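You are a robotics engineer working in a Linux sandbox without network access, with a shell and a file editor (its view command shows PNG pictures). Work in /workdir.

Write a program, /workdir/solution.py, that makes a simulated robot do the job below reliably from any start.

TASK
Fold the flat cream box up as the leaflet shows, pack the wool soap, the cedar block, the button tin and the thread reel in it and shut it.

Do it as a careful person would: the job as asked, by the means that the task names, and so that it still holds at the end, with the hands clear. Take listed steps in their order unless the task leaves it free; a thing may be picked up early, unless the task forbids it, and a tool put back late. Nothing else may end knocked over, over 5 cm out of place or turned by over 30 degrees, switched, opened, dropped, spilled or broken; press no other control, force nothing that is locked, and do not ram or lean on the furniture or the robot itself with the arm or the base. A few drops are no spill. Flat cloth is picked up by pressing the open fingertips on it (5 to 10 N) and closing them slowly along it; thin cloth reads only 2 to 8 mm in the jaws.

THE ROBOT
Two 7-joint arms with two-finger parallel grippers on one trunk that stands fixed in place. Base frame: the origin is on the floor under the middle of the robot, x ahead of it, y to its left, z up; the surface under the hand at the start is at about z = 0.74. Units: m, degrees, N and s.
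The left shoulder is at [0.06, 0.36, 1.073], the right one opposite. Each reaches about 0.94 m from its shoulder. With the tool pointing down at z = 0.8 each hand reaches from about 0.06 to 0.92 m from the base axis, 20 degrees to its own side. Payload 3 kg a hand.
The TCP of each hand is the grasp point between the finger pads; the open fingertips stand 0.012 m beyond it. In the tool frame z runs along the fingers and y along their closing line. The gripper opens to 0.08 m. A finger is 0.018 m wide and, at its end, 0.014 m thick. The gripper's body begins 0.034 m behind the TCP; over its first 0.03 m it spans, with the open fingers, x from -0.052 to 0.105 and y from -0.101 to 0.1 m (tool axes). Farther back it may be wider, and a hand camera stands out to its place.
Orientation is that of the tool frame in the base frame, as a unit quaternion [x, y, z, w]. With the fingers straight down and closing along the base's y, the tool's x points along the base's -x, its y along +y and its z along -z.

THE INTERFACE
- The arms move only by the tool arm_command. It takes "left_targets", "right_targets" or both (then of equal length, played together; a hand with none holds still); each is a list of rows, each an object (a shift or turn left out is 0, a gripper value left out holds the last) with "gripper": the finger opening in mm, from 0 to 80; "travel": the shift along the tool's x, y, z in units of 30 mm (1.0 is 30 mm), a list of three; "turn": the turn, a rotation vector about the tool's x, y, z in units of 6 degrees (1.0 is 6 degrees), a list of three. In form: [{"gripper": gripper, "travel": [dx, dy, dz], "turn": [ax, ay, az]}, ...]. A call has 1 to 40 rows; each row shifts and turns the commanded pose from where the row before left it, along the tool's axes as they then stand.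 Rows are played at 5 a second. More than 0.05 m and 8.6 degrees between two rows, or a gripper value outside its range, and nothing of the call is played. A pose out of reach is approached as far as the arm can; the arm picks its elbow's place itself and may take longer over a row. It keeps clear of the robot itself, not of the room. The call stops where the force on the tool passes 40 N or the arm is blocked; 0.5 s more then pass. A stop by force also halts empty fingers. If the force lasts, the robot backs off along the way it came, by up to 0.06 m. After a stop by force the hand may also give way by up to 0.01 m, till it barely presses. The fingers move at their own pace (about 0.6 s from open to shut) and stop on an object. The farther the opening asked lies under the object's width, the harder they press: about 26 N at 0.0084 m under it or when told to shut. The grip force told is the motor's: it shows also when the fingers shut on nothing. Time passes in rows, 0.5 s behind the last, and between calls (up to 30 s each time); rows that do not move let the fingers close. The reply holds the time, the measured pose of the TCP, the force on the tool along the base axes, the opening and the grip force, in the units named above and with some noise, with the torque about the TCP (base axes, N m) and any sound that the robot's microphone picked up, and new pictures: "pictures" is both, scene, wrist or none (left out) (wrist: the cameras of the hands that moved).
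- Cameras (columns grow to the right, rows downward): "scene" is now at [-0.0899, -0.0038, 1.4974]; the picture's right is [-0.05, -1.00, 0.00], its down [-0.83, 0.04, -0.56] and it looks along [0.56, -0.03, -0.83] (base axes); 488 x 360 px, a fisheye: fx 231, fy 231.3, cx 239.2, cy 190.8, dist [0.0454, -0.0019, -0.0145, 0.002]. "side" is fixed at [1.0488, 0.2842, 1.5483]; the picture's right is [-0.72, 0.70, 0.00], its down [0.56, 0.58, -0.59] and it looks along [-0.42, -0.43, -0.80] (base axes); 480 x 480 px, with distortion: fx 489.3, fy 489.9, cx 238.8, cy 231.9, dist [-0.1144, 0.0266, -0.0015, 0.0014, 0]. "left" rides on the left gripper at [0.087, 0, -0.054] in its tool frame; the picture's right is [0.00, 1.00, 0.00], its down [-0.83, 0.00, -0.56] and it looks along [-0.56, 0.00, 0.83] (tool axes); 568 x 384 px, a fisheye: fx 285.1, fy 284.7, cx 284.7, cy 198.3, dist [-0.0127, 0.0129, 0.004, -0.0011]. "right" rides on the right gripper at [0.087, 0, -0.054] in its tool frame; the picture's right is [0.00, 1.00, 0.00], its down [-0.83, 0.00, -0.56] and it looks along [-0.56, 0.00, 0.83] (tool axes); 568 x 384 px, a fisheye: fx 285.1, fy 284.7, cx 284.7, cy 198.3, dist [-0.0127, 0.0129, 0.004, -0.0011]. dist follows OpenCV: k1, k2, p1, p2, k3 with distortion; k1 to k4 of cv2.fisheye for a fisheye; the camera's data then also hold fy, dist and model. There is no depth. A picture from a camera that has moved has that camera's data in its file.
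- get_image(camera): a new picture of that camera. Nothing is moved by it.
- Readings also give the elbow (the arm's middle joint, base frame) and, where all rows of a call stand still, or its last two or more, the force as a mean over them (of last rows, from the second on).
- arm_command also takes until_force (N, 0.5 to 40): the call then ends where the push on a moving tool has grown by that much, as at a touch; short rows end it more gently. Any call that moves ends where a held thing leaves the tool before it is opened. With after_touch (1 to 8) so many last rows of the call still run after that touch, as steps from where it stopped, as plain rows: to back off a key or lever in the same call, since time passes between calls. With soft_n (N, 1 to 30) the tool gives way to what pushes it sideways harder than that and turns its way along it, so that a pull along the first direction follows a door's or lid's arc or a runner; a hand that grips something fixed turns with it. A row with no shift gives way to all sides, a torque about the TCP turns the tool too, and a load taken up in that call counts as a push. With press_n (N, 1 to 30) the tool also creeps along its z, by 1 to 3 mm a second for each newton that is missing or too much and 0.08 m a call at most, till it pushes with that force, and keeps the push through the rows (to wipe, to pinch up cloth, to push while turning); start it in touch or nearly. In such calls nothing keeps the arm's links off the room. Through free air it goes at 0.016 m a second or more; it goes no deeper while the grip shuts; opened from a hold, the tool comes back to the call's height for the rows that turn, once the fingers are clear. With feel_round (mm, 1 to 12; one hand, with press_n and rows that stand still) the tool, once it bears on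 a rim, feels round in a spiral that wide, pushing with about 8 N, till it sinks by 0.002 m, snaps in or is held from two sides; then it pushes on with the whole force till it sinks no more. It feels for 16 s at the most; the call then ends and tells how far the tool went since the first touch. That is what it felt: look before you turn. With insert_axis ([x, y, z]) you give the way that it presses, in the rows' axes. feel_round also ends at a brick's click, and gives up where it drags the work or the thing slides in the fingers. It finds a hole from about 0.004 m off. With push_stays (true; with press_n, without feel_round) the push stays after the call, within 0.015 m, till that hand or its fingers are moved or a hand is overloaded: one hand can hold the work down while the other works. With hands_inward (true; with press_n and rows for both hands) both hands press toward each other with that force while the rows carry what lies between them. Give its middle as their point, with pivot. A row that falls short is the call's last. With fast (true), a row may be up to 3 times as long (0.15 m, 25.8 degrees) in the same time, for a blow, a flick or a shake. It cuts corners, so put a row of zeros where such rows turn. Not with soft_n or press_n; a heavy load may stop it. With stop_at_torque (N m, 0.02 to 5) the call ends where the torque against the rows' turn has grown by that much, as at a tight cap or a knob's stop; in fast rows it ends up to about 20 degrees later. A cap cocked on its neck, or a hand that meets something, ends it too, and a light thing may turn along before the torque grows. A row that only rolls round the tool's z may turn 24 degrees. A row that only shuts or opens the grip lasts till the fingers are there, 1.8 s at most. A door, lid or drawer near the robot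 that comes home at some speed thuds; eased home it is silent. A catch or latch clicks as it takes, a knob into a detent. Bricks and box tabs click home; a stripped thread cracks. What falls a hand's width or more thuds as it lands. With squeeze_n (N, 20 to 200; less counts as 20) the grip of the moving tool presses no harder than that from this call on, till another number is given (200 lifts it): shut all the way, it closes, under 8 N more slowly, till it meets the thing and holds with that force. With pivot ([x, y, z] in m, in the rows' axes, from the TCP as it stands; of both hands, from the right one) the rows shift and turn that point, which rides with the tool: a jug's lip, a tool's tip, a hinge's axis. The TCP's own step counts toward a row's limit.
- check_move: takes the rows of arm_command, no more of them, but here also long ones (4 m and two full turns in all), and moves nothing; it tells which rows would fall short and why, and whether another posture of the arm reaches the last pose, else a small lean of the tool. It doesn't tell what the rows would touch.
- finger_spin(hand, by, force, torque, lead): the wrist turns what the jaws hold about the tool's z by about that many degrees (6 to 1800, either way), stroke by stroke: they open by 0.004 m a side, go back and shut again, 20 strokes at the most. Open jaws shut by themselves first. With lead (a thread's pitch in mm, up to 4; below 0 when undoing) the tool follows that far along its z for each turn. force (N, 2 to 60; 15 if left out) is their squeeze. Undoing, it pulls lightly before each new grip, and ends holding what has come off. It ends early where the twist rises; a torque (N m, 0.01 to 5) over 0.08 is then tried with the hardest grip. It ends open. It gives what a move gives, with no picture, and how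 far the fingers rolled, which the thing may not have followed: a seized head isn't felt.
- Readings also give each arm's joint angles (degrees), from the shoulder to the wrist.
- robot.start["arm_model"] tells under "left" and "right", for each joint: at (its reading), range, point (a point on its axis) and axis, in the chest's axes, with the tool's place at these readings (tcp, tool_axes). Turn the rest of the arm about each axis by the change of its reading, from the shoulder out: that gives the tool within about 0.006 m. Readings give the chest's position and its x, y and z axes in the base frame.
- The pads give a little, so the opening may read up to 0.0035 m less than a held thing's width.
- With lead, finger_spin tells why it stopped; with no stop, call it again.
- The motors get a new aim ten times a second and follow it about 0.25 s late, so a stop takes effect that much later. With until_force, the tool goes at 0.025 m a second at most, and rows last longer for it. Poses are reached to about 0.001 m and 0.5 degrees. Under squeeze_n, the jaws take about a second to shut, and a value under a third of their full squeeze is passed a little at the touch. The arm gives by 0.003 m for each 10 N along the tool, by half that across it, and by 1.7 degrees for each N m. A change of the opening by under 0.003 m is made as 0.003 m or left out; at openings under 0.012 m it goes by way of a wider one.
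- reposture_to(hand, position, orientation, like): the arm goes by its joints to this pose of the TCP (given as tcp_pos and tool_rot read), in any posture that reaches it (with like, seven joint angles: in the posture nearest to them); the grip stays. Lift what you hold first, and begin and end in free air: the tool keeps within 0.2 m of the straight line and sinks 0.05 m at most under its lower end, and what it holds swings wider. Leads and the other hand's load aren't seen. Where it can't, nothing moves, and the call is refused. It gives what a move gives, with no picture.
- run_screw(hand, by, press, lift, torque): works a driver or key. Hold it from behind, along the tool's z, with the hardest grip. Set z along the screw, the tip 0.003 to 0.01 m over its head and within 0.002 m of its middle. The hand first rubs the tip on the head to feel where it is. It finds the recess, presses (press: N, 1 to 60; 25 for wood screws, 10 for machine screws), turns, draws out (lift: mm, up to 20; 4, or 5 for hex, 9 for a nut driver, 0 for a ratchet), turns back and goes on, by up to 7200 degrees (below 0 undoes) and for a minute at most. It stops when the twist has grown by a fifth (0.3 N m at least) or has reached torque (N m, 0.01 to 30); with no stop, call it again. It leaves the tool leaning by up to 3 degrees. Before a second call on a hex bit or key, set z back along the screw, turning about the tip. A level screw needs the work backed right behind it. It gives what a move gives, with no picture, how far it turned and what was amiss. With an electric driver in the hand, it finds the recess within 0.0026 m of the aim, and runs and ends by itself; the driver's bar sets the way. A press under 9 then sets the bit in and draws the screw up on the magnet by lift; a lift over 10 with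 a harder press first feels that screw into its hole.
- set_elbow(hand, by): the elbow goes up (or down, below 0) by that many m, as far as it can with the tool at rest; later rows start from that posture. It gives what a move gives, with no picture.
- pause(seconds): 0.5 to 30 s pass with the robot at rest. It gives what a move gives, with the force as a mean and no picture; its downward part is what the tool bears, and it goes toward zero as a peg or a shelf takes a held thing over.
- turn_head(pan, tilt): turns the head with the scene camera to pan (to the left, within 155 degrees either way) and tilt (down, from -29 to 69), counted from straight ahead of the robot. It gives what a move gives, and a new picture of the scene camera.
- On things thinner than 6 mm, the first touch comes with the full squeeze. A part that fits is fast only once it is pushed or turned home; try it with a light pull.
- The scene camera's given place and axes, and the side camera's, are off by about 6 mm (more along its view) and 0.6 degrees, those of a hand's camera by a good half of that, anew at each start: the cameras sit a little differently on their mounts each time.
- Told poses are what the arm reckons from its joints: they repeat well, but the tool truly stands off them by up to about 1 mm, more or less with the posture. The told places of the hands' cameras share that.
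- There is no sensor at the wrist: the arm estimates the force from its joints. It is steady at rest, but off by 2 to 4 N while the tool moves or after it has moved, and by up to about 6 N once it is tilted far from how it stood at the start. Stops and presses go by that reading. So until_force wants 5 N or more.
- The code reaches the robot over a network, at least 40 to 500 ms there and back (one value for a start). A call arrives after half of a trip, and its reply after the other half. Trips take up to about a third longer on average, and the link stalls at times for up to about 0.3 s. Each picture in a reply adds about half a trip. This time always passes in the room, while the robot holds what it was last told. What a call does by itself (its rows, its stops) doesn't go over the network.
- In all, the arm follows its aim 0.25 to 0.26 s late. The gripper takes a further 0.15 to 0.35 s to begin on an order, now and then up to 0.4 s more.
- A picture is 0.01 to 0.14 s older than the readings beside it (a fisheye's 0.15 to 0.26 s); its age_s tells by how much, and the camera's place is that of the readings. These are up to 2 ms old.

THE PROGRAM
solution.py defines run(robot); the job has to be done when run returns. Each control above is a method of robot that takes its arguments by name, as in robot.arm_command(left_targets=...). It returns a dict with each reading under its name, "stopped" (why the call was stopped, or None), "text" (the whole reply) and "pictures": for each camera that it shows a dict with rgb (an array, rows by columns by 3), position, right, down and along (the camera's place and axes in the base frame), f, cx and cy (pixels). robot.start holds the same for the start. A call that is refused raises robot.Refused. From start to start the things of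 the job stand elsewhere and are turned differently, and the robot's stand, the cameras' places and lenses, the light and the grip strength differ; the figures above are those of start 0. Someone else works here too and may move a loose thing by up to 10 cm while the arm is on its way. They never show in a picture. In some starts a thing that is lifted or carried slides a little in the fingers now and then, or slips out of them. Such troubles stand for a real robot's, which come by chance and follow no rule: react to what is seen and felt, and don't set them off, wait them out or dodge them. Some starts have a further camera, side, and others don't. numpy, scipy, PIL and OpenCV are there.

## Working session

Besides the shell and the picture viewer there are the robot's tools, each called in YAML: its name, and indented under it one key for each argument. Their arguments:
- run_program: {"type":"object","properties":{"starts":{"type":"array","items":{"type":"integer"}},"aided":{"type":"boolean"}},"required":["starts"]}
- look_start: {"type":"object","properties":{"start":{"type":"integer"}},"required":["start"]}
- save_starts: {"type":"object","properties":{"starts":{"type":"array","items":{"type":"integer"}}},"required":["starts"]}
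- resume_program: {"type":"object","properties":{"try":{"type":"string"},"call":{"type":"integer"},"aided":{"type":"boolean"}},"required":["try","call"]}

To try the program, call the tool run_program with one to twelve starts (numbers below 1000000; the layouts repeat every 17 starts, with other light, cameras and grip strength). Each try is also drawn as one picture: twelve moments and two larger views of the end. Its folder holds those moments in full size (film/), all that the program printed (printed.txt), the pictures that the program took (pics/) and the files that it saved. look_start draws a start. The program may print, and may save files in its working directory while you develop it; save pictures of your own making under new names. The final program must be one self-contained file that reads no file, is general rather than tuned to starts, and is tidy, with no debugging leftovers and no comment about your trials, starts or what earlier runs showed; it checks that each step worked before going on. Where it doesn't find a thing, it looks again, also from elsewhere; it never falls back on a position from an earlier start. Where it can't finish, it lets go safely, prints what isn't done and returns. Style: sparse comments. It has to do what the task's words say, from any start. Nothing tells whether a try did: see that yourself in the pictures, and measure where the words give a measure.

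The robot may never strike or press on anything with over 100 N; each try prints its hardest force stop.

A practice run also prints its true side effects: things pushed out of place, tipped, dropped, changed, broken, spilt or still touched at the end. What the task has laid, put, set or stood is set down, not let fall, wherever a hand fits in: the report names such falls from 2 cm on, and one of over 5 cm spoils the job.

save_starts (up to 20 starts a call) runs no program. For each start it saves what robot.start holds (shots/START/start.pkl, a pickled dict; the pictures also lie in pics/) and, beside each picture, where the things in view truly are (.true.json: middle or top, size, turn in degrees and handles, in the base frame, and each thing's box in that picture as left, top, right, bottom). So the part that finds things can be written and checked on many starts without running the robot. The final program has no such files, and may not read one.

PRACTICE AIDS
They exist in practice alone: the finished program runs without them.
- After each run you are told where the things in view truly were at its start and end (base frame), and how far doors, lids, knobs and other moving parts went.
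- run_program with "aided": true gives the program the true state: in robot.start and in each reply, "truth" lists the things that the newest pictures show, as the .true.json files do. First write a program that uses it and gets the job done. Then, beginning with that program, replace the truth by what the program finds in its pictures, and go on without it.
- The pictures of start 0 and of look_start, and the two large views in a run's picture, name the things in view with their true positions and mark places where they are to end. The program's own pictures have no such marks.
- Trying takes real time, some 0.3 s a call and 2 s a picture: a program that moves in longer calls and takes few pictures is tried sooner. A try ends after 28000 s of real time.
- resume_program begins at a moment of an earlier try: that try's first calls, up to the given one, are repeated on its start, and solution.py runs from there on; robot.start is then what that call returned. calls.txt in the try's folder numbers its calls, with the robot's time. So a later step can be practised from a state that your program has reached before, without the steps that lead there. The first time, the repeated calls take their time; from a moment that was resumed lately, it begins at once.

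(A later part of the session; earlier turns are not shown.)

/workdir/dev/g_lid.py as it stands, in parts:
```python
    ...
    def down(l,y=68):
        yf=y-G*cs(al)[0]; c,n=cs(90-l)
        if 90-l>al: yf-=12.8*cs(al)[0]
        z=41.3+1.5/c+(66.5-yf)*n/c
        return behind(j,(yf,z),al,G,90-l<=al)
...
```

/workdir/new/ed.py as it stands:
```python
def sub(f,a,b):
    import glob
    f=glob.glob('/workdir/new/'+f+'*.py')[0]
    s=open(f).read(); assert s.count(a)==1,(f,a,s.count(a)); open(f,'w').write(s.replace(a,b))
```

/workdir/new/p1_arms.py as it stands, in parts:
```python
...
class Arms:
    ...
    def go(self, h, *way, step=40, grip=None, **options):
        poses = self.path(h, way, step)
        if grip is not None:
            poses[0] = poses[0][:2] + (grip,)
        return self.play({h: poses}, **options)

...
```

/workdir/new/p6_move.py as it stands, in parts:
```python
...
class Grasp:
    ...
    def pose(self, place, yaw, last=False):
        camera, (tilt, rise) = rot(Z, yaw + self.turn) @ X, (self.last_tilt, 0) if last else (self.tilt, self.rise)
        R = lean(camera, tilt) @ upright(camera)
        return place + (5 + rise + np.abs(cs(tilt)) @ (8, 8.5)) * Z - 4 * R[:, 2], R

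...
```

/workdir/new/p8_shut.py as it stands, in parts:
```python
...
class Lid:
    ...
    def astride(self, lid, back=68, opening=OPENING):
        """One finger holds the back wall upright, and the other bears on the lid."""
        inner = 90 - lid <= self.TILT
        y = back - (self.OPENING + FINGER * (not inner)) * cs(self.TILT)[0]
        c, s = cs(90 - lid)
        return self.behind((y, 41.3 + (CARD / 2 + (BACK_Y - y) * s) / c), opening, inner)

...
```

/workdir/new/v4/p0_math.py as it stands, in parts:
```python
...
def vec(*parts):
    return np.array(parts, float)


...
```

```bash
cd /workdir/new && cat p2*.py p5*.py dbg.py extra.plain probe.tpl; cat sm tr
```

```text
# ---------------------------------------------------------------- the box

CARD = 3.0
SIDE_X, SIDE_HEIGHT, EAR_Y = 81.4, 38.1, 63.2
FRONT_Y, FRONT_HEIGHT, RIM_WIDTH, INNER_HEIGHT = -66.6, 38.9, 6.9, 37.1
BACK_Y, BACK_HEIGHT, LID_LENGTH, FLAP_HEIGHT = 66.6, 39.0, 122.9, 30.7
WING_X, WING_HEIGHT = 76.9, 30.1
LID_Y = BACK_Y + BACK_HEIGHT
FLAP_Y = LID_Y + LID_LENGTH
RIM_Y = FRONT_Y - FRONT_HEIGHT
INNER_Y = RIM_Y - RIM_WIDTH
SIDES = {1: 'right', -1: 'left'}
TRAY = {'front wall': 89.3, 'rim': 82, 'inner wall': 97, 'right front ear': 89.5, 'left front ear': 89.5}
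SHUT = {'back wall': 87, 'lid': 93, 'flap': 87}
SPRUNG_OPEN = [{'back wall': 50, 'lid': lid, 'flap': 50} for lid in (30, 52)]


class Panel:
    """A convex piece of the flat blank, hinged to its parent at a distance along out."""

    def __init__(self, name, parent, out, distance, outline):
        self.name, self.parent, self.out = name, parent, out
        self.hinge, self.axis = distance * out + CARD / 2 * Z, np.cross(out, Z)
        corners = np.c_[np.array(outline, float), np.zeros(len(outline))]
        self.corners = corners if np.cross(corners[1] - corners[0], corners[2] - corners[1])[2] > 0 else corners[::-1]
        self.edges = list(zip(self.corners, np.roll(self.corners, -1, 0)))
        self.normals = np.array([unit(np.cross(b - a, Z)) for a, b in self.edges] + [Z, -Z])
        self.limits = np.r_[(self.normals[:-2] * self.corners).sum(1), CARD, 0]

    def joins(self, point):
        return abs((point - self.hinge) @ self.out) < 0.01 and (self.normals @ point < self.limits + 1).all()


def make_panels():
    def whole(*half):
        return list(half) + [(-x, y) for x, y in half[::-1]]

    panels = [Panel('floor', None, Y, 0, whole((SIDE_X, FRONT_Y), (SIDE_X, BACK_Y))),
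              Panel('front wall', 'floor', -Y, -FRONT_Y, whole((82.3, FRONT_Y), (82.3, RIM_Y))),
              Panel('rim', 'front wall', -Y, -RIM_Y, whole((78.3, RIM_Y), (78.3, INNER_Y))),
              Panel('inner wall', 'rim', -Y, -INNER_Y, whole((78.3, INNER_Y), (75, INNER_Y - INNER_HEIGHT))),
              Panel('back wall', 'floor', Y, BACK_Y, whole((81, BACK_Y), (81, LID_Y))),
              Panel('lid', 'back wall', Y, LID_Y, whole((WING_X, LID_Y), (WING_X, FLAP_Y))),
              Panel('flap', 'lid', Y, FLAP_Y, whole((71.7, FLAP_Y), (60, FLAP_Y + FLAP_HEIGHT)))]
    top, tip, edge = SIDE_X + SIDE_HEIGHT, WING_X + WING_HEIGHT, INNER_Y - INNER_HEIGHT
    for s, side in SIDES.items():
        panels.append(Panel(side + ' tab', 'inner wall', -Y, -edge,
                            vec((26.5, edge), (28.5, edge - 3), (60, edge - 3), (62, edge)) * (s, 1)))
        panels.append(Panel(side + ' side', 'floor', s * X, SIDE_X,
                            vec((SIDE_X, -EAR_Y), (top, -EAR_Y), (top, EAR_Y), (SIDE_X, EAR_Y)) * (s, 1)))
        for e, end, y in ((1, ' back', 110.7), (-1, ' front', 113.8)):
            panels.append(Panel(side + end + ' ear', side + ' side', e * Y, EAR_Y,
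                                vec((84, EAR_Y), (117.5, EAR_Y), (117.5, y - 20), (107.5, y), (84, y)) * (s, e)))
        panels.append(Panel(side + ' wing', 'lid', s * X, WING_X,
                            vec((WING_X, 112), (90, 117.5), (100, 129.5), (tip, 146), (tip, 210.5), (WING_X, 222)) * (s, 1)))
    return panels


PANELS = make_panels()
NAMES = [panel.name for panel in PANELS]


def edge_samples():
    """Rows of point, direction out of the panel, face normal, panel number, and whether it is a crease."""
    rows = []
    for k, panel in enumerate(PANELS[1:], 1):
        for (a, b), out in zip(panel.edges, panel.normals):
            crease = panel.joins((a + b) / 2)
            n = int(np.linalg.norm(b - a) / 5)
            for t in (np.arange(n) + 1) / (n + 1):
                point = a + t * (b - a)
                if any(child.parent == panel.name and child.joins(point) for child in PANELS):
                    continue
                rows.append(np.r_[point + 1.4 * crease * out, out, -Z, k, crease])
                if not crease:
                    rows.append(np.r_[point + CARD * Z, out, Z, k, 0])
    return np.array(rows)


def carries(parent, name):
    return name is not None and (name == parent or carries(parent, PANELS[NAMES.index(name)].parent))


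EDGES = edge_samples()
EDGE_PANEL = EDGES[:, 9].astype(int)
CARRIED = {name: np.array([carries(name, other) for other in NAMES]) for name in NAMES}


def is_shut(angles):
    return angles['back wall'] > 82 and angles['back wall'] + angles['lid'] > 177


class Box:
    """Where the box stands and how far each crease is folded."""

    def __init__(self, origin, yaw, angles=None):
        self.origin, self.yaw = vec(*origin), yaw
        self.angles = dict(angles or dict.fromkeys(NAMES[1:], 0.0))

    def but(self, shift=0, turn=0, angles=()):
        return Box(self.origin + shift, self.yaw + turn, {**self.angles, **dict(angles)})

    @property
    def axes(self):
        return rot(Z, self.yaw)

    def world(self, points):
        return self.origin + np.asarray(points, float) @ self.axes.T

    def local(self, points):
        return (points - self.origin) @ self.axes

    def pose(self, point, R, tool_point=TIP * Z):
        """The tool's pose with a point of it at a place, all given in the box frame."""
        return self.world(point - R @ tool_point), self.axes @ R

    def frames(self):
        frames = {'floor': (self.axes, self.origin)}
        for panel in PANELS[1:]:
            (R, t), S = frames[panel.parent], rot(panel.axis, self.angles[panel.name])
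            frames[panel.name] = R @ S, t + R @ (panel.hinge - S @ panel.hinge)
        return [frames[name] for name in NAMES]

    def corners(self):
        return [panel.corners @ R.T + t for panel, (R, t) in zip(PANELS, self.frames())]

    def solids(self):
        return [(panel.normals @ R.T, panel.limits + panel.normals @ R.T @ t - 0.6)
                for panel, (R, t) in zip(PANELS, self.frames())]

    def edges(self):
        R, t = (np.array(part)[EDGE_PANEL] for part in zip(*self.frames()))
        point, out, face = (np.einsum('nij,nj->ni', R, EDGES[:, k:k + 3]) for k in (0, 3, 6))
        return point + t, out, face


# ---------------------------------------------------------------- looking

CAMERAS = ('scene',) + HANDS
PLACE_DOUBT = {'x': 20, 'y': 20, 'yaw': 6}
MOUNT_DOUBT = {(camera, k): doubt * (1.7 if camera == 'scene' else 1)
               for camera in CAMERAS for k, doubt in enumerate((4, 4, 6, 0.4, 0.4, 0.4))}
CAMERA_AXIS = vec(-0.5631, 0, 0.8264)
SEARCH_CENTRE = vec(620, -20, 740)
WIDE_FIT = (8, 6, 5, 4, 3, 2, 1.5, 1, 1)


class Bench:
    """What is known of the table and of all that is on it, and the looks that keep it up to date."""

    may_brush_lid = False

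    def __init__(self, robot):
        self.robot, self.arms = robot, Arms(robot)
        self.fixes = {camera: np.zeros(6) for camera in CAMERAS}
        self.woods = {camera: np.zeros(3) for camera in CAMERAS}
        self.things = make_things()
        self.box, self.table, self.focus = Box(SEARCH_CENTRE, 180), None, None

    @property
    def front(self):
        """The hand on the side of the box's front wall."""
        return 'left' if self.box.axes[1, 1] < 0 else 'right'

    @property
    def back(self):
        return HANDS[self.front == 'left']

    def side(self, h):
        return -Y if h == self.front else Y

    def solids(self, but=None):
        return [thing.solid() for thing in self.things if thing.place is not None and thing is not but]

    def pictures(self, cameras):
        hands = [self.arms.pose(h) + (self.arms.opening(h),) for h in HANDS]
        return [View(camera, self.robot.get_image(camera=camera)['pictures'][camera], hands,
                     self.fixes[camera], self.woods[camera]) for camera in cameras]

    def ceiling(self):
        return max(self.box.origin[2] + 150, max(corners[:, 2].max() for corners in self.box.corners()) + 50)

    def fly(self, goals, again=True):
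        """Takes the open hands up clear of the work, over, and down to their goals; round by the sides if need be."""
        def rises():
            return {h: max(ceiling - arms.aim[h][0][2], 0) for h in HANDS}

        arms, ceiling = self.arms, self.ceiling()
        ways = {h: [up(goal, max(ceiling - goal[0][2], 0)) + (80,), goal, goal] for h, goal in goals.items()}
        try:
            if max(rises().values()) > 1:
                arms.both({h: [up(arms.aim[h], rise)] for h, rise in rises().items()}, step=25)
            arms.unwind()
            arms.glide(ways)
        except Failed:
            with contextlib.suppress(Failed):
                arms.both({h: [up(arms.aim[h], max(rises().values()))] for h in HANDS}, step=15)
            arms.unwind()
            with contextlib.suppress(Failed):
                arms.glide({h: [IDLE[h]] for h in HANDS}, step=25)
            arms.glide(ways)
        if again and arms.wound_up():
            self.fly(goals, again=False)

    def overview(self, attempt=0):
        x, y, z = ((590, 230, 1090), (530, 290, 1060), (680, 170, 1050))[attempt % 3]
        self.fly({h: (vec(x, 0, z) + y * OUTWARD[h], upright(OUTWARD[h])) for h in HANDS})
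        self.arms.spread_elbows()
        self.robot.turn_head(pan=-3, tilt=52)
        return self.pictures(CAMERAS)

    def find_box(self):
        for attempt in range(3):
            views = self.overview(attempt)
            for guess in box_guesses(views[0], self.box, range(0, 360, 3)):
                for view in views[1:]:
                    box = fit_box([view], box_guesses(view, guess, [guess.yaw], 40)[0], PLACE_DOUBT, WIDE_FIT)
                    if agreement([view], box) > 0.55:
                        self.box = box
                        return views
        raise Failed('the box is not to be seen')

    def find_thing(self, thing, views):
        near = np.linalg.norm(GRID[..., :2] - self.box.origin[:2], axis=2) < 520
        for attempt in range(3):
            place, yaw, quality = thing.search(self.overview(attempt) if attempt else views, self.box.origin[2], near)
            if quality > thing.sure:
                thing.place, thing.yaw = place, yaw
                return
        raise Failed('the %s is not to be seen' % thing.name)

    def inspect(self, thing):
        """Finds a thing that has been moved or has fallen, however it has come to lie."""
        near, thing.tip = thing.place * (1, 1, 0) + self.box.origin * Z, None
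        close = self.look(40)
        solids = self.solids(thing) + self.box.solids()
        for attempt in range(4):
            views = close + self.overview(attempt)
            guess = thing.search(views, near[2], self.table.top, solids) if attempt else thing.fit(views, near, 110, solids)
            place, yaw, tip, quality = thing.fit_tipped(views, guess[0], solids)
            if quality > thing.sure:
                thing.place, thing.yaw = (place, yaw) if tip else thing.fit(views, place, 6, solids)[:2]
                thing.tip = tip
                return
        raise Lost('the %s is not to be seen' % thing.name)

    def notice_moves(self, views, things):
        """Those of the things that the views show somewhere else than before, found anew."""
        moved = []
        for thing in things:
            place, _, quality = thing.fit(views, thing.place, 110, self.solids(thing) + self.box.solids())
            if not thing.tip and quality > thing.sure and np.linalg.norm(place - thing.place) > 24:
                self.inspect(thing)
                moved.append(thing)
        return moved

    def survey(self):
        for _ in range(3):
            for camera in CAMERAS:
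                self.fixes[camera][:], self.woods[camera][:] = 0, 0
            views = self.find_box()
            for view in views:
                view.fix[:3] = view.told @ (self.box.origin - box_guesses(view, self.box, [self.box.yaw], 40)[0].origin)
            self.box = fit_box(views, self.box, {**PLACE_DOUBT, **MOUNT_DOUBT}, WIDE_FIT)
            for view in views:
                view.wood[:] = wood_tone(view, self.box)
            covered = distance_from(paint(self.box.corners())) < 10
            for thing in self.things:
                self.find_thing(thing, views)
                covered |= np.linalg.norm(GRID[..., :2] - thing.place[:2], axis=2) < thing.radius + 22
            self.table = Table(views[0], self.box, covered)
            if self.calibrate(views):
                return
        raise Failed('the views of the blank do not agree')

    def calibrate(self, views):
        """Finds how the cameras sit on their mounts from views of the blank; tells whether these agree."""
        middle = self.box.world(55 * Y)
        for turn, tilt, distance in ((90, -22, 250), (-90, 0, 260), (-90, -22, 230), (0, 14, 240), (0, -8, 280)):
            goals = {}
            for h, out in OUTWARD.items():
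                camera = rot(Z, turn * out[1]) @ out
                R = lean(camera, tilt) @ upright(camera)
                p = middle + (125 if turn else 70) * out - R @ (distance * CAMERA_AXIS + CAMERA_PLACE)
                goals[h] = p + out * max(0, 135 - 3 * min(tilt, 0) * (turn == 0) - (p - middle) @ out), R
            if leeway(goals) > 0 and min(self.clearance(h, [goals[h]], 80) for h in HANDS) > 15:
                self.fly(goals)
                views = views + self.pictures(HANDS)
        self.box = fit_box(views, self.box, {'z': 1.5, **PLACE_DOUBT, **MOUNT_DOUBT}, WIDE_FIT, self.solids())
        return min(agreement([view], self.box, self.solids()) for view in views) > 0.45

    def look(self, focus=0, creases=()):
        """Looks at the box from both ends, and measures where it is and how far the creases are folded."""
        def guesses():
            for shift in (0, -7, 7):
                yield self.box.but(shift * self.box.axes[:, 1])
            yield from scan_place(views, self.box, self.solids())

        for least in (0.55, 0.42):
            middle = focus * Y + max(185, self.ceiling() - self.box.origin[2] + 10) * Z
            self.fly({h: self.box.pose(middle + 100 * self.side(h), upright(self.side(h)), 0 * Z) for h in HANDS})
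            self.arms.spread_elbows()
            views, best, box = self.pictures(HANDS), 0, None
            for guess in guesses():
                fit = self.measure(views, guess, dict(creases))
                best, box = max((best, box), (agreement(views, fit, self.solids()), fit), key=lambda pair: pair[0])
                if best > 0.66:
                    break
            if best > least:
                self.place_box(box)
                self.focus = focus
                return views
            self.place_box(next(scan_place(self.overview(), self.box, self.solids())))
        raise Failed('the box does not look as it should')

    def place_box(self, box):
        """What is packed has gone along with the box."""
        for thing in self.things:
            if is_packed(self.box, thing):
                thing.place, thing.yaw = box.world(self.box.local(thing.place)), thing.yaw + box.yaw - self.box.yaw
        self.box = box

    def measure(self, views, box, creases):
        def scanned(guess):
            for name, (low, high) in creases.items():
                guess = scan_crease(views, guess, name, np.arange(low, high + 1, 3.0), solids)
            return guess

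        def fitted(guess):
            guess = fit_box(views, scanned(guess), PLACE_DOUBT, (8, 6, 4, 3, 2), solids)
            return fit_box(views, scanned(guess), {**PLACE_DOUBT, **dict.fromkeys(creases, 5)}, (2.5, 2, 1.5, 1, 1), solids)

        solids = self.solids()
        if 'lid' not in creases:
            return fitted(box)
        contents_show = any(thing.fit(views, thing.place, 20, self.solids(thing))[2] > thing.sure for thing in self.things)
        fits = [fitted(box.but(angles=angles)) for angles in ({}, SHUT, *SPRUNG_OPEN)]
        return max((fit for fit in fits if not (contents_show and is_shut(fit.angles))),
                   key=lambda fit: support(views, fit, solids), default=box)

    def gap(self, points, but=None):
        """The least gap from the points to the leaflet, the things and the raised parts of the box."""
        raised = [solid for solid, corners in zip(self.box.solids(), self.box.corners())
                  if corners[:, 2].max() > self.box.origin[2] + 8]
        return min(self.table.leaflet_gap(points).min(), gap_to(raised + self.solids(but), points))

    def clearance(self, h, poses, opening, but=None):
        hand = hand_points(opening, 3.5 if len(poses) == 1 else 12)
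        arm = np.vstack([forearm_balls(h, pose) for pose in poses])
        return min(self.gap(np.vstack([hand @ pose[1].T + pose[0] for pose in poses]), but),
                   (self.table.leaflet_gap(arm).min() if self.may_brush_lid else self.gap(arm, but)) - BALL)


def ease_off(bench, let_go=False):
    """Takes the weight off the fingers before the hands go anywhere."""
    arms = bench.arms
    with contextlib.suppress(Failed, bench.robot.Refused):
        if let_go:
            arms.both({h: [arms.aim[h] + (arms.opening(h) + 16,)] for h in HANDS})
        arms.both({h: [(arms.pose(h)[0] + 4 * Z, arms.aim[h][1])] for h in HANDS})


def attempt(bench, what, action, *arguments):
    try:
        action(*arguments)
        ease_off(bench)
    except Failed as trouble:
        print('%s: %s' % (what, trouble))
        bench.arms.cramped = isinstance(trouble, OutOfReach)
        ease_off(bench, let_go=True)


import pickle, builtins, time, traceback, base64, os
np.set_printoptions(precision=1, suppress=True, linewidth=200)
def print(*a):
    with open('log.txt','a') as f: builtins.print(*a,file=f)
class Spy:
    def __init__(s,r): s.r=r; s.start=r.start; s.Refused=r.Refused; s.n=0; s.T={}; s.clock=0; s.fresh={}
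    def __getattr__(s,k):
        def f(**a):
            try: rep=getattr(s.r,k)(**a)
            except s.Refused as e: print('   REFUSED',s.n,k,str(e)[:150]); raise
            if k in ('reposture_to','set_elbow'): builtins.print(s.n+1,'%.0f'%rep['clock'],k,a['hand'],rep[a['hand']+'_elbow'],rep[a['hand']+'_joint angles'],file=open('trace.txt','a'))
            s.n+=1; s.clock=rep.get('clock',s.clock)
            if k!='get_image' and k!='check_move': s.fresh={}
            for t in rep.get('truth') or []:
                o=s.T.get(t['name'])
                if o and 'cream box' not in t['name'] and t['name'] not in ('wool soap','cedar block','button tin','thread reel') and np.linalg.norm(vec(*t['centre'])-o['centre'])>0.0025: print('   MOVED',s.n,t['name'],o['centre'],t['centre'])
            if rep.get('stopped') and 'until_force' in a: builtins.print(s.n,'TOUCH',rep['stopped'][:140],file=open('trace.txt','a'))
            for t in rep.get('truth') or []: s.T[t['name']]=t; s.fresh[t['name']]=t
            if rep.get('stopped') and ('until_force' not in a or 'held' in rep['stopped']): print('   STOP',s.n,rep['stopped'][:110])
            for l in rep['text'].split('\n'):
                if 'out of reach' in l and k!='set_elbow' or l.startswith('heard'): print('   NOTE',s.n,l[:160])
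            return rep
        return f
def short(n): return n.replace('right ','R').replace('left ','L').replace('front ear','fe').replace('back ear','be').replace(' wall','')
def tname(n): return n[15:].replace('lid wing','wing').replace('lid flap','flap').replace('wall top','rim')
def state(b):
    d=dict(model=b.arms.model,focus=b.focus,fixes=b.fixes,woods=b.woods,box=vars(b.box),table=b.table and {k:(np.minimum(v,255).astype(np.uint8) if k=='free' else v) for k,v in vars(b.table).items()},things=[(t.place,t.yaw) for t in b.things],tips=[t.tip and tuple(t.tip) for t in b.things])
    return d
def restore(b,d):
    b.fixes,b.woods=d['fixes'],d['woods']; b.box=Box(**d['box']); b.table=Table.__new__(Table); vars(b.table).update(d['table'])
    for t,(p,y) in zip(b.things,d['things']): t.place,t.yaw=p,y
    for t,k in zip(b.things,d.get('tips',[])): t.tip=k and Tip(*k)
def mark(b,tag):
    print('##',tag,'call',b.robot.n,'t',b.robot.clock,*(['table near %.0f left %.0f foot %.0f'%(b.table.near,b.table.left,b.table.foot(600))] if tag=='survey' else [])); pickle.dump(state(b),open('state_%d.pkl'%b.robot.n,'wb'))
_look=Bench.look; _measure=Bench.measure
def measure(s,views,guess,creases):
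    box=_measure(s,views,guess,creases); T=s.robot.fresh; t=T.get('flat cream box')
    pickle.dump(dict(views=[(v.camera,v.picture) for v in views],hands=[s.arms.pose(h)+(s.arms.opening(h),) for h in HANDS],state=state(s),creases=creases,truth=T),open('look_%03d.pkl'%s.robot.n,'wb'))
    msg='  look %d ag=%.2f at %s %.1f'%(s.robot.n,agreement(views,box,s.solids()),box.origin,box.yaw)
    A={tname(n):t['now'] for n,t in T.items() if 'now' in t}
    if t: msg+=' err %s %.1f'%(box.origin[:2]-1000*vec(*t['centre'][:2]),wrap(box.yaw-t['yaw']))
    for n,a in box.angles.items():
        if n in creases or abs(a-A.get(n,a))>3.5: msg+=' %s=%.0f'%(short(n),a)+('(%.0f)'%A[n] if n in A else '')
    print(msg); return box
Bench.measure=measure
_carry=carry
def carry(bench,thing,goal,yaw,grasp,way):
    p=thing.place.copy(); _carry(bench,thing,goal,yaw,grasp,way); t=bench.robot.fresh.get(thing.name)
    print('  carry',bench.robot.n,thing.name,grasp.hand,'turn',grasp.turn,'tilt',grasp.tilt,'lift %.0f'%(way[0][0][2]-757),len(way),p[:2],'->',goal[:2],'off',(thing.place-goal)[:2],'err',t and ((thing.place-1000*vec(*t['centre']))[:2],round(wrap(thing.yaw-t['yaw'],180)*(not thing.round)),t['tilt']))
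_inspect=Bench.inspect
def inspect(s,thing):
    _inspect(s,thing); t=s.robot.T.get(thing.name)
    print('  INSPECT',s.robot.n,thing.name,s.box.local(thing.place)[:2].round(),'%.0f'%wrap(thing.yaw-s.box.yaw,180),thing.tip and vec(*thing.tip).round(),t and 'e%s z%.0f tilt %d'%((thing.place-1000*vec(*t['centre']))[:2].round(),1000*t['centre'][2]-740,t['tilt']))
    pickle.dump(state(s),open('state_%d.pkl'%s.robot.n,'wb'))
Bench.inspect=inspect
_ft=Thing.fit_tipped
def ft(t,views,near,solids):
    r=_ft(t,views,near,solids); b=BENCH[0]
    pickle.dump(dict(views=[(v.camera,v.picture,v.hands) for v in views],state=state(b),near=near,name=t.name,truth=b.robot.T.get(t.name),r=r[:2]),open('tip_%03d.pkl'%b.robot.n,'wb')); return r
Thing.fit_tipped=ft

def drive(robot,stages,saved=None,n=0,first=None,last=None):
    r=Spy(robot)
    if saved:
        import zlib
        d=pickle.loads(zlib.decompress(base64.b64decode(saved))); r.n=n; r.start=dict(r.pause(seconds=0.5),arm_model=d['model'])
    b=BENCH[0]=Bench(r)
    if saved: restore(b,d); b.focus=d['focus']
    names=[f.__name__ for f in stages]
    try:
        for f in stages[names.index(first) if first else 0:names.index(last)+1 if last else None]:
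            f(b); mark(b,f.__name__)
        if not last: b.fly(IDLE); print('ALL DONE')
    except Exception: print(traceback.format_exc().split("\n")[-2], [f.name for f in traceback.extract_tb(__import__("sys").exc_info()[2])])
    return b
_play=Arms.play; SPLIT=[0]; BENCH=[None]; PICS=[None]
def trace(a,paths,tag=''):
    b=BENCH[0]; import sys; f=sys._getframe(2); names=[]
    while f and len(names)<2:
        if f.f_code.co_name not in ('go','both','play','glide','<dictcomp>','<listcomp>'): names.append(f.f_code.co_name)
        f=f.f_back
    s='%d %.0f %s '%(a.robot.n,a.robot.clock,'<'.join(names))
    for h in HANDS:
        p,R=a.pose(h); F=a.force(h)@b.box.axes
        if h in paths: s+=' %s%s lag%s F%s g%.0f'%(h[0].upper(),b.box.local(p+R[:,2]*12),a.lag(h)@b.box.axes,F.round(),a.opening(h))
        elif np.linalg.norm(F)>8: s+=' %s F%s'%(h[0],F.round())
        if np.linalg.norm(F)>9 and p[2]>850: print('   AIRFORCE',a.robot.n,names,h,p,a.force(h),a.reply[h+'_elbow'])
    s+=' o%.1f'%max(np.degrees(np.linalg.norm(cv2.Rodrigues(a.pose(h)[1].T@a.aim[h][1])[0])) for h in paths)+' l%.0f e%.0f'%(1000*a.reply['left_elbow'][1],1000*a.reply['right_elbow'][1])
    s+=' j'+' '.join(str(np.round(a.reply[h+'_joint angles'][4:6]).astype(int)) for h in paths)
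    if PICS[0]:
        for c in PICS[0]: a.robot.get_image(camera=c)
        T=a.robot.fresh; t=T.get('flat cream box')
        if t: s+=' | %s %.0f'%(b.box.local(1000*vec(*t['centre']))[:2],wrap(t['yaw']-b.box.yaw))
        s+=' '+' '.join('%s=%.0f'%(short(tname(n)),t['now']) for n,t in sorted(T.items()) if 'now' in t and abs(t['now']-b.box.angles[tname(n)])>2.5)
        A={tname(n):t['now'] for n,t in T.items() if 'now' in t}
        if A.get('lid',0)>40 and 'flap' in A and 'back wall' in A: s+=' TIP%s'%lid_point(A['back wall'],A['lid'],121,A['flap'],30.7)
    with open('trace.txt','a') as f: builtins.print(re.sub(r'\.(?=[ \]])','',re.sub(r'(?<=[ \[]) +','',s)).replace('-0 ','0 '),file=f)
def play(a,paths,carrying=False,jolted=False,**o):
    n=max(map(len,paths.values())); k=SPLIT[0] if SPLIT[0] and 'until_force' not in o and min(p[-1][0][2] for p in paths.values())<830 else n
    paths={h:p+[p[-1][:2]]*(n-len(p)) for h,p in paths.items()}
    for i in range(0,n,k):
        try: r=_play(a,{h:p[i:i+k] for h,p in paths.items()},carrying,jolted,**o)
        finally: trace(a,paths)
    return r
Arms.play=play
_drag=drag
def drag(bench,thing):
    p=thing.place; h,s,e=plan_drag(bench,thing); _drag(bench,thing); print('  DRAG',bench.robot.n,h,p,e[0]-s[0],'->',thing.place,bench.robot.T[thing.name]['centre'])
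STAGES=[s for _,s in STEPS]
def run(robot):
    T={}
    for c in ('scene','left','right'):
        r=robot.get_image(camera=c)
        for t in r.get('truth') or []: T[t['name']]=t
    r=robot.pause(seconds=0.5)
    np.set_printoptions(precision=1,suppress=True,linewidth=200)
    t=T.get('flat cream box')
    box=Box(vec(*t['centre'][:2],0.74)*1000,t['yaw']) if t else Box((0,0,740),0)
    print('box',box.origin,box.yaw)
    for h in HANDS:
        p,R=1000*vec(*r[h+'_tcp_pos']),Rotation.from_quat(r[h+'_tool_rot']).as_matrix()
        print(h,'tip',box.local(p+12*R[:,2]),'z',(box.axes.T@R[:,2]).round(2).tolist(),'F',vec(*r[h+'_force'])@box.axes,'g',r[h+'_opening'],r[h+'_joint angles'],r[h+'_elbow'])
    print({n[15:]:t['now'] for n,t in T.items() if 'now' in t})
#!/usr/bin/env python3
import sys,glob,os,re
n=int(sys.argv[1]) if len(sys.argv)>1 else 1
for d in sorted(sorted(glob.glob('/workdir/runs/*'),key=os.path.getmtime)[-n:]):
    print('===',d.split('/')[-1]); cur=[]; 
    if not os.path.exists(d+'/log.txt'): print(open(d+'/printed.txt').read()[-1500:]); continue
    L=open(d+'/log.txt').readlines(); key=lambda l:re.match(r'\s*look (\d+) ag=(\S+)',l); best={}
    for i,l in enumerate(L):
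        if key(l): best[key(l)[1]]=max(best.get(key(l)[1],('',0)),(key(l)[2],i))
    for l in [l for i,l in enumerate(L) if not key(l) or best[key(l)[1]][1]==i]:
        l=l.strip()
        m=re.match(r'look (\d+) ag=(\S+) at \[.*?\] \S+(?: err \[(.*?)\] (\S+))?(.*)',l)
        if m:
            e=[float(x) for x in (m[3] or '0').split()]; s=re.sub(r' [RL][bf]e=-\S+','',m[5]); s=re.sub(r'(-?\d+)\((-?\d+)\)',lambda k:k[1] if abs(int(k[1])-int(k[2]))<4 else k[0],s); s=re.sub(r' (rim|inner)=\S+| flap=\d+\(8.\)| [RL]side=8[0-3]','',s)
            if float(m[2])<0.3: cur+=[m[1]+'?']*(cur[-1:]!=[m[1]+'?']); continue
            if float(m[2])<0.58: s+=' ag'+m[2]
            if max(map(abs,e))>2.6: s+=' ERR%s'%e
            if s and not re.fullmatch(r" back=[34].( flap=\S+)?",s): cur.append(m[1]+s)
        elif l.startswith('carry'):
            m=re.match(r'carry (\d+) \w+ (\w+) (.)\w+ turn (\S+) tilt (\S+) lift (\S+) \d (.*) -> (.*) off (.*) err (.*)',l); 
            f=lambda s:','.join('%.0f'%float(x) for x in re.findall(r'-?\d+\.?\d*',s))
            cur.append(f'{m[1]} {m[2]} {m[3]}{m[4]}/{m[5]}/{m[6]} {f(m[7])} off {f(m[9])} e {f(m[10])}')
        elif l.startswith('##'): w=l.split(); print(' ',w[1],w[3],' '.join(w[7:]),'|','; '.join(cur)); cur=[]
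        elif 'held thing' in l and l.startswith('STOP'): cur.append('H'+l.split()[1])
        elif l.endswith('as the arm can: row 1') or 'row 1 (row 1: the wrist' in l: cur.append('R'+l.split()[1])
        elif ': stopped in row' not in l: cur.append(l.replace('heard: ','').replace(' hand out of reach, approached as far as the arm can','').replace('the force on the tool passed its limit at','').split('(the read')[0][:130])
    print('  ','; '.join(cur[:24]+cur[24:][-4:]))
os.system('date +%T')
#!/bin/bash
d=$(ls -dt /workdir/runs/*/ | head -1); ./sm 1; sed -E 's/ o[0-9.]+ l[0-9]+ e-[0-9]+ j[^|]*/ /; s/<action//; s/ g[0-9]+//g' $d/trace.txt | grep -E "${1:-TIP}" | grep -v -E "ease_off|come_down" | head -${2:-16}
```

```bash
cd /workdir/runs && ls -d 169* 170* && cut -c1-260 169*/printed.txt | head -150
```

```text
169_start157
170_start157
```

```bash
cd /workdir/runs && cat 169*/log.txt | cut -c1-200 | grep -v "look " | head -30; sed -E 's/ o[0-9.]+ l[0-9]+ e-[0-9]+ j[^|]*/ /; s/<action//' 169*/trace.txt | grep -E "TIP" | grep -v -E "ease_off|come_down|fly|look" | cut -c1-250 | head -26
```

```text
   STOP 637 stopped in row 3 (left hand): the force on the tool passed its limit at 44 N (the readings are from after the 
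shutting the lid: stopped in row 3 (left hand): the force on the tool passed its limit at 44 N (the readings are from after the stop); the commanded pose is now the measured one
   STOP 705 stopped in row 2 (left hand): the force on the tool passed its limit at 44 N (the readings are from after the 
shutting the lid: stopped in row 2 (left hand): the force on the tool passed its limit at 44 N (the readings are from after the stop); the commanded pose is now the measured one
   STOP 769 stopped in row 3 (left hand): the force on the tool passed its limit at 42 N (the readings are from after the 
shutting the lid: stopped in row 3 (left hand): the force on the tool passed its limit at 42 N (the readings are from after the stop); the commanded pose is now the measured one
## shut2 call 866 t 1312.4
619 998 bring_over<close L[0.6 24.2 82.2] lag[0.6 -0.2 -0.1] F[0 0 0] g0 r F[0 1 16] | [0.7 -1.5] 0 back=78 inner=89 Lwing=92 lid=64 flap=-3 rim=90 TIP[-41.8 137.2]
621 1000 bring_over<close L[0.4 53.2 59.5] lag[0.4 -0.1 -0.1] F[1 -1 -0] g80 r F[0 1 16] | [0.7 -1.5] 0 back=79 inner=89 Lbe=91 lid=66 flap=-3 rim=90 TIP[-48.7 129.6]
623 1003 bring_over<close L[1 44.5 52.8] lag[0.9 0.4 0.1] F[0 2 -1] g60 r F[0 0 16] | [0.7 -1.5] 0 back=86 inner=89 Lbe=91 lid=66 flap=-3 rim=90 TIP[-62.8 115.8]
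625 1006 tuck_in<close R[0.4 -50.6 132.4] lag[0.4 -0.4 0.6] F[2 0 1] g70 | [0.7 -4.5] 0 back=82 Lbe=91 Lwing=91 lid=69 flap=-3 Rwing=94 rim=90 TIP[-59.3 116.6]
627 1010 tuck_in<close R[1.7 -54 82.5] lag[1.7 -4.1 0.8] F[0 -8 4] g70 | [1.7 -0.5] 0 back=82 inner=89 Lbe=89 Lwing=91 lid=69 flap=82 Rwing=94 rim=90 TIP[-53.7 74.8]
629 1011 tuck_in<close L[1.9 45.9 52.9] lag[1.8 3.7 4.1] F[-3 7 10] g60 R[1.5 -52.8 73.7] lag[1.5 -2.8 1 ] F[1 -5 2] g70 | [1.7 -0.5] 0 back=83 inner=89 Lbe=89 lid=70 flap=100 rim=90 TIP[-46.5 67.6]
631 1012 tuck_in<close L[1.9 45.1 52.4] lag[1.8 2.9 9.2] F[-5 7 20] g59 R[0.2 -55.1 64.4] lag[0.2 -2.6 0.9] F[1 -3 2] g70 | [1.7 -0.5] -1 back=85 inner=89 Lbe=89 lid=68 flap=104 rim=90 TIP[-45.7 66.4]
633 1014 tuck_in<close L[2.1 44.7 52.2] lag[2.1 2.5 13.3] F[-7 6 28] g58 R[0.3 -56 57.1] lag[0.3 -1.2 0.9] F[1 -3 3] g70 | [1.7 -0.5] -1 back=86 inner=89 Lbe=89 lid=68 flap=100 rim=90 TIP[-48.3 66.9]
635 1015 tuck_in<close L[2.7 44.2 51.9] lag[2.7 1.9 16.2] F[-8 6 34] g58 R[0.3 -58.4 51.7] lag[0.2 -0.9 0.8] F[1 -2 2] g70 | [1.7 -0.5] -1 back=86 inner=89 Lbe=89 lid=67 flap=90 rim=90 TIP[-53.8 68.5]
637 1017 tuck_in<close L[3.8 45.7 52.5] lag[0 0 0] F[-1 4 6] g60 R[0.5 -59.5 46.8] lag[0 0 0] F[2 -3 0] g70 | [2.7 -1.5] -1 back=83 inner=89 Lbe=89 lid=70 flap=68 rim=90 TIP[-60.1 77.2]
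683 1083 bring_over<close L[0.4 23.2 81.2] lag[0.3 -0.3 0 ] F[1 1 2] g0 r F[1 1 14] | [0.3 -1.6] 0 back=78 inner=89 Lwing=89 lid=64 flap=56 Rwing=94 rim=90 TIP[-50.8 106.2]
685 1086 bring_over<close L[0.6 53.6 60 ] lag[0.6 0.3 0.4] F[0 -1 0] g80 r F[0 0 14] | [0.3 -1.6] 0 back=79 inner=89 Lbe=90 lid=66 flap=56 rim=90 TIP[-54.2 100.6]
687 1088 bring_over<close L[0.8 44.5 52.5] lag[0.8 0.5 -0.3] F[1 3 -1] g60 r F[0 -1 14] | [0.3 -1.6] 0 back=86 inner=89 Lbe=90 lid=67 flap=56 rim=90 TIP[-65.2 84.4]
689 1092 tuck_in<close R[2 -50.1 132.9] lag[1.9 0.2 1.1] F[1 0 1] g70 | [0.3 -5.6] -1 back=82 Lbe=90 Lwing=89 lid=69 flap=56 Rwing=92 rim=90 TIP[-61.6 87.6]
691 1095 tuck_in<close R[1.8 -51.4 83.8] lag[1.7 -1.5 2.1] F[1 -6 3] g70 | [0.3 -2.6] 0 back=82 inner=89 Lbe=89 Lwing=89 lid=69 flap=96 Rwing=92 rim=90 TIP[-46.6 72 ]
693 1096 tuck_in<close L[1.6 44.6 53.2] lag[1.6 2.5 4.3] F[-1 4 8] g60 R[1.7 -53.6 73.4] lag[1.7 -0.5 0.7] F[1 -4 3] g70 | [0.3 -2.6] 0 back=82 inner=89 Lbe=89 lid=70 flap=102 rim=90 TIP[-44.3 69.2]
695 1098 tuck_in<close L[1.6 44.6 52.3] lag[1.6 2.5 9 ] F[-4 5 20] g59 R[1.7 -55.7 64.4] lag[1.8 -0.2 0.9] F[2 -3 2] g70 | [1.3 -2.6] 0 back=83 inner=89 Lbe=89 lid=70 flap=104 rim=90 TIP[-44.2 67.3]
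697 1099 tuck_in<close L[1.9 44.7 51.9] lag[1.9 2.5 12.9] F[-7 5 29] g58 R[0.8 -56.5 57.3] lag[0.9 0.4 1.1] F[2 -3 2] g70 | [1.3 -2.6] 0 back=83 inner=89 Lbe=89 lid=70 flap=100 rim=90 TIP[-46.6 67.5]
699 1100 tuck_in<close L[2.2 44.9 51.5] lag[2.2 2.7 15.7] F[-8 5 32] g58 R[0.6 -57.4 51.7] lag[0.7 0.3 0.8] F[1 -2 2] g70 | [1.3 -2.6] 0 back=83 inner=89 Lbe=89 lid=70 flap=92 rim=90 TIP[-50.6 68.6]
701 1102 tuck_in<close L[2.6 44.9 51.2] lag[2.5 2.7 18.6] F[-7 4 38] g57 R[0.4 -57.8 48.7] lag[0.4 0.4 1.1] F[1 -2 2] g70 | [1.3 -2.6] 0 back=83 inner=89 Lbe=89 lid=71 flap=87 rim=90 TIP[-53 69.5]
703 1105 tuck_in<close l F[-6 3 38] R[1.1 -91.7 57.3] lag[1.1 0.7 -0.5] F[1 0 1] g70 | [2.3 -3.6] 0 back=83 inner=89 Lbe=89 lid=71 flap=58 rim=90 TIP[-63.4 80.5]
705 1106 press<close L[4.1 44.4 49.2] lag[0 0 0] F[0 0 -0] g60 | [2.3 -4.6] 0 back=83 inner=89 Lbe=89 lid=71 flap=58 rim=90 TIP[-64.1 78.9]
751 1170 bring_over<close L[0.4 23.2 81.3] lag[0.4 -0.6 -0.3] F[1 -1 0] g0 r F[-1 -1 18] | [0.3 -1.8] 0 back=78 inner=89 Lwing=89 lid=65 flap=58 Rwing=92 rim=90 TIP[-50.2 104.6]
753 1173 bring_over<close L[0.4 52.5 59.6] lag[0.3 -0.8 0 ] F[1 -1 1] g80 r F[-1 -2 18] | [0.3 -1.8] 0 back=79 inner=89 Lbe=89 lid=66 flap=58 rim=90 TIP[-54.2 98.1]
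755 1175 bring_over<close L[0.1 44 52.8] lag[0 0 0] F[0 3 -2] g60 r F[-1 -2 18] | [0.3 -1.8] 0 back=86 inner=89 Lbe=89 lid=67 flap=58 rim=90 TIP[-64.8 83.1]
757 1179 tuck_in<close R[0.6 -50.6 131.4] lag[0.6 -0.4 -0.4] F[1 0 2] g70 | [0.3 -6.8] 0 back=82 Lbe=89 Lwing=88 lid=69 flap=58 Rwing=91 rim=90 TIP[-60.3 87.8]
```

```bash
cd /workdir/new && grep -n "def persist" -A32 p*.py | cut -d- -f3- | head -60; grep -n "def come_down" -A16 p*.py | cut -d- -f3-; grep -n "def outer_corner" -A8 p*.py | cut -d- -f3-
```

```text
p7_fold.py:104:def persist(bench, what, focus, creases, done, action, tries=7):
    """Repeats an action till a look at the box shows that it has worked."""
    for count in range(tries + 1):
        if count or focus != bench.focus:
            moved = bench.notice_moves(bench.look(focus, creases if count else ()), unpacked(bench))
            if moved:
                clear_way(bench, bench.box, moved)
                bench.look(focus)
        if done(bench.box.angles):
            return
        if count < tries:
            attempt(bench, what, action, count)
    raise Failed(what + ' did not work')


def fold_panel(bench, name, focus, stances, goal, top=160, dwell=10, push=12):
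    """stances gives the choice of (fold, pinning hand, where it pins, its opening)."""
    def room(stance):
        fold, holder, (x, y), _ = stance
        side = bench.side(holder)
        pinned = bench.box.pose(vec(x, y, CARD), lean(side, 21) @ upright(side))
        return min(leeway({fold.hand: pose, holder: pinned}) for pose in fold.key_poses())

    def action(count):
        fold, holder, (x, y), opening = max(stances(), key=room)
        angle = bench.box.angles[name]
        pin(bench, holder, x, y, 21, opening, 28, -4.5 * fold.out)
        if angle > 9 or fold.lift(push + min(count, 3)):
            fold.push_over(angle if angle > 9 else 15, top + 4 * (angle > goal - 15), dwell)

    ears = {child.name: (-36, 6) for child in PANELS if child.parent == name}
    persist(bench, 'folding the ' + name, focus, {name: (0, 0.66 * top), **ears}, lambda angles: angles[name] > goal, action)

p7_fold.py:18:def come_down(bench, h, pose, opening):
    """Brings a hand from its own end of the box to just above pose."""
    arms = bench.arms
    arms.glide({h: [(pose[0] + bench.box.axes @ (40 * bench.side(h)) + 110 * Z, pose[1], opening), up(pose, 55), up(pose, 55)]})
    if arms.go(h, up(pose, 8), step=5, until_force=12):
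        raise Failed('something is in the way')


def pin(bench, h, x, y, tilt, opening=80, force=26, against=0 * X):
    """Holds the card down with a leaning hand's fingertips."""
    arms, box, side = bench.arms, bench.box, bench.side(h)
    pose = box.pose(vec(x, y, CARD), lean(side, tilt) @ upright(side), vec(8, 0, TIP))
    come_down(bench, h, pose, opening)
    arms.go(h, arms.loaded(h, pose, force * Z), arms.loaded(h, pose, force * Z + box.axes @ against), step=3)
    if arms.force(h)[2] < 0.4 * force:
        raise Failed('the card is not under the fingers')

p7_fold.py:9:def outer_corner(R, direction, opening=0, x=0):
    """The tool point at the outer edge of the fingertip that lies toward direction."""
    return vec(x, (FINGER + opening / 2) * np.sign(R[:, 1] @ direction), TIP)


def toward_robot(box):
    return -X * np.sign(box.axes[0, 0])
```

```bash
cd /workdir/new && python3 - <<'E'
from ed import sub
sub('p8',"""        self.rim = self.box.pose(vec(0, -66.5, 42)""","""        # Under a lid that has been bent before, the back wall leans out, and has to be taken farther down.
        self.start = max(self.angle, 60 if self.box.angles['lid'] < 20 else 66)
        self.rim = self.box.pose(vec(0, -66.5, 42)""")
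sub('p8',"""            arms.go(h, *[self.astride(63, 70, opening) for opening in (80, 75, 70, 65, 60, 60, 60)], step=5)""",
"""            arms.go(h, *[self.astride(np.interp(opening, [70, 80], [self.start + 3, 63]), 70, opening)
                         for opening in (80, 75, 70, 65, 60, 60, 60)], step=5)""")
sub('p8',"""            arms.go(h, self.astride(max(self.angle, 60), 77), self.astride(max(self.angle + 3, 63), 70), step=5)""",
"""            arms.go(h, self.astride(self.start, 77), self.astride(self.start + 3, 70), step=5)""")
sub('p8',"""        arms, h, holder = self.arms, self.hand, self.holder
        start = max(60, self.angle)
""","""        arms, h, holder, start = self.arms, self.hand, self.holder, self.start
""")
E
./bld 158_start157 588 shut2 shut2
```

```text
(no output)
```

resume_program:
  try: "158_start157"
  call: 588
  aided: true

```text
start 157: the program ran to its end; ended at 1546 s after 443 calls; force stops 3, the hardest at 50 N; side effects: none; picture: runs/171_start157/film.png
truly, at the start (base frame, m): flat cream box middle [0.627, 0.084, 0.741], turned -8.0 degrees; wool soap middle [0.792, -0.119, 0.749], turned 122.0 degrees; flat cream box inside top [0.628, 0.086, 0.743], turned -8.0 degrees; cedar block middle [0.829, 0.187, 0.749], turned -78.0 degrees; button tin middle [0.454, 0.202, 0.749], turned -39.0 degrees; thread reel middle [0.449, 0.06, 0.75], turned -165.0 degrees; flat cream box left lid wing middle [0.562, 0.265, 0.741], turned to 0.0 degrees (shut 90.0, open 0.0); flat cream box inner wall middle [0.608, -0.046, 0.741], turned to 0.0 degrees (shut 90.0, open 0.0); flat cream box lid flap middle [0.663, 0.325, 0.741], turned to -0.0 degrees (shut 90.0, open 0.0); flat cream box wall top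 middle [0.611, -0.024, 0.741], turned to 0.0 degrees (shut 90.0, open 0.0); flat cream box left front ear middle [0.515, 0.012, 0.741], turned to 0.0 degrees (shut 90.0, open 0.0); flat cream box front wall middle [0.615, -0.001, 0.741], turned to -0.0 degrees (shut 90.0, open 0.0); flat cream box lid middle [0.652, 0.249, 0.741], turned to -0.0 degrees (shut 90.0, open 0.0); flat cream box left back ear middle [0.54, 0.183, 0.741], turned to 0.0 degrees (shut 90.0, open 0.0); flat cream box right front ear middle [0.714, -0.018, 0.741], turned to -0.0 degrees (shut 90.0, open 0.0); flat cream box back wall middle [0.64, 0.169, 0.741], turned to -0.0 degrees (shut 90.0, open 0.0)
truly, at the end (base frame, m): flat cream box middle [0.62, 0.013, 0.741], turned 1.0 degrees; wool soap middle [0.657, 0.006, 0.752], turned -179.0 degrees; flat cream box inside top [0.62, 0.015, 0.743], turned 1.0 degrees; cedar block middle [0.586, 0.001, 0.752], turned 1.0 degrees; button tin middle [0.59, 0.043, 0.752], turned -36.0 degrees; thread reel middle [0.651, 0.051, 0.753], turned -165.0 degrees; flat cream box lid flap middle [0.619, 0.075, 0.905], turned to 1.0 degrees (shut 90.0, open 0.0); flat cream box lid middle [0.619, 0.092, 0.831], turned to 55.0 degrees (shut 90.0, open 0.0); flat cream box right lid wing middle [0.696, 0.078, 0.83], turned to 90.8 degrees (shut 90.0, open 0.0); flat cream box left lid wing middle [0.542, 0.077, 0.83], turned to 89.7 degrees (shut 90.0, open 0.0); flat cream box wall top middle [0.62, -0.05, 0.781], turned to 90.5 degrees (shut 90.0, open 0.0); flat cream box inner wall middle [0.62, -0.047, 0.761], turned to 88.4 degrees (shut 90.0, open 0.0); flat cream box front wall middle [0.62, -0.054, 0.761], turned to 89.2 degrees (shut 90.0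, open 0.0); flat cream box back wall middle [0.619, 0.093, 0.756], turned to 47.9 degrees (shut 90.0, open 0.0); flat cream box left side middle [0.539, 0.012, 0.761], turned to 91.9 degrees (shut 90.0, open 0.0); flat cream box right back ear middle [0.678, 0.078, 0.761], turned to 87.9 degrees (shut 90.0, open 0.0)
truly, parts that move: flat cream box left lid wing turns from 90 (shut) to 0 (open) degrees: 0 at the start, 0 to 94.3 on the way, 89.7 at the end; flat cream box inner wall turns from 90 (shut) to 0 (open) degrees: 0 at the start, 0 to 89 on the way, 88.4 at the end; flat cream box lid flap turns from 90 (shut) to 0 (open) degrees: -0 at the start, -4.8 to 9.9 on the way, 1 at the end; flat cream box wall top turns from 90 (shut) to 0 (open) degrees: 0 at the start, 0 to 90.5 on the way, 90.5 at the end; flat cream box left front ear turns from 90 (shut) to 0 (open) degrees: 0 at the start, 0 to 0 on the way, 0 at the end; flat cream box front wall turns from 90 (shut) to 0 (open) degrees: -0 at the start, -0 to 89.7 on the way, 89.2 at the end; flat cream box lid turns from 90 (shut) to 0 (open) degrees: -0 at the start, -0 to 92 on the way, 55 at the end; flat cream box left back ear turns from 90 (shut) to 0 (open) degrees: 0 at the start, 0 to 106.2 on the way, 88.8 at the end
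```

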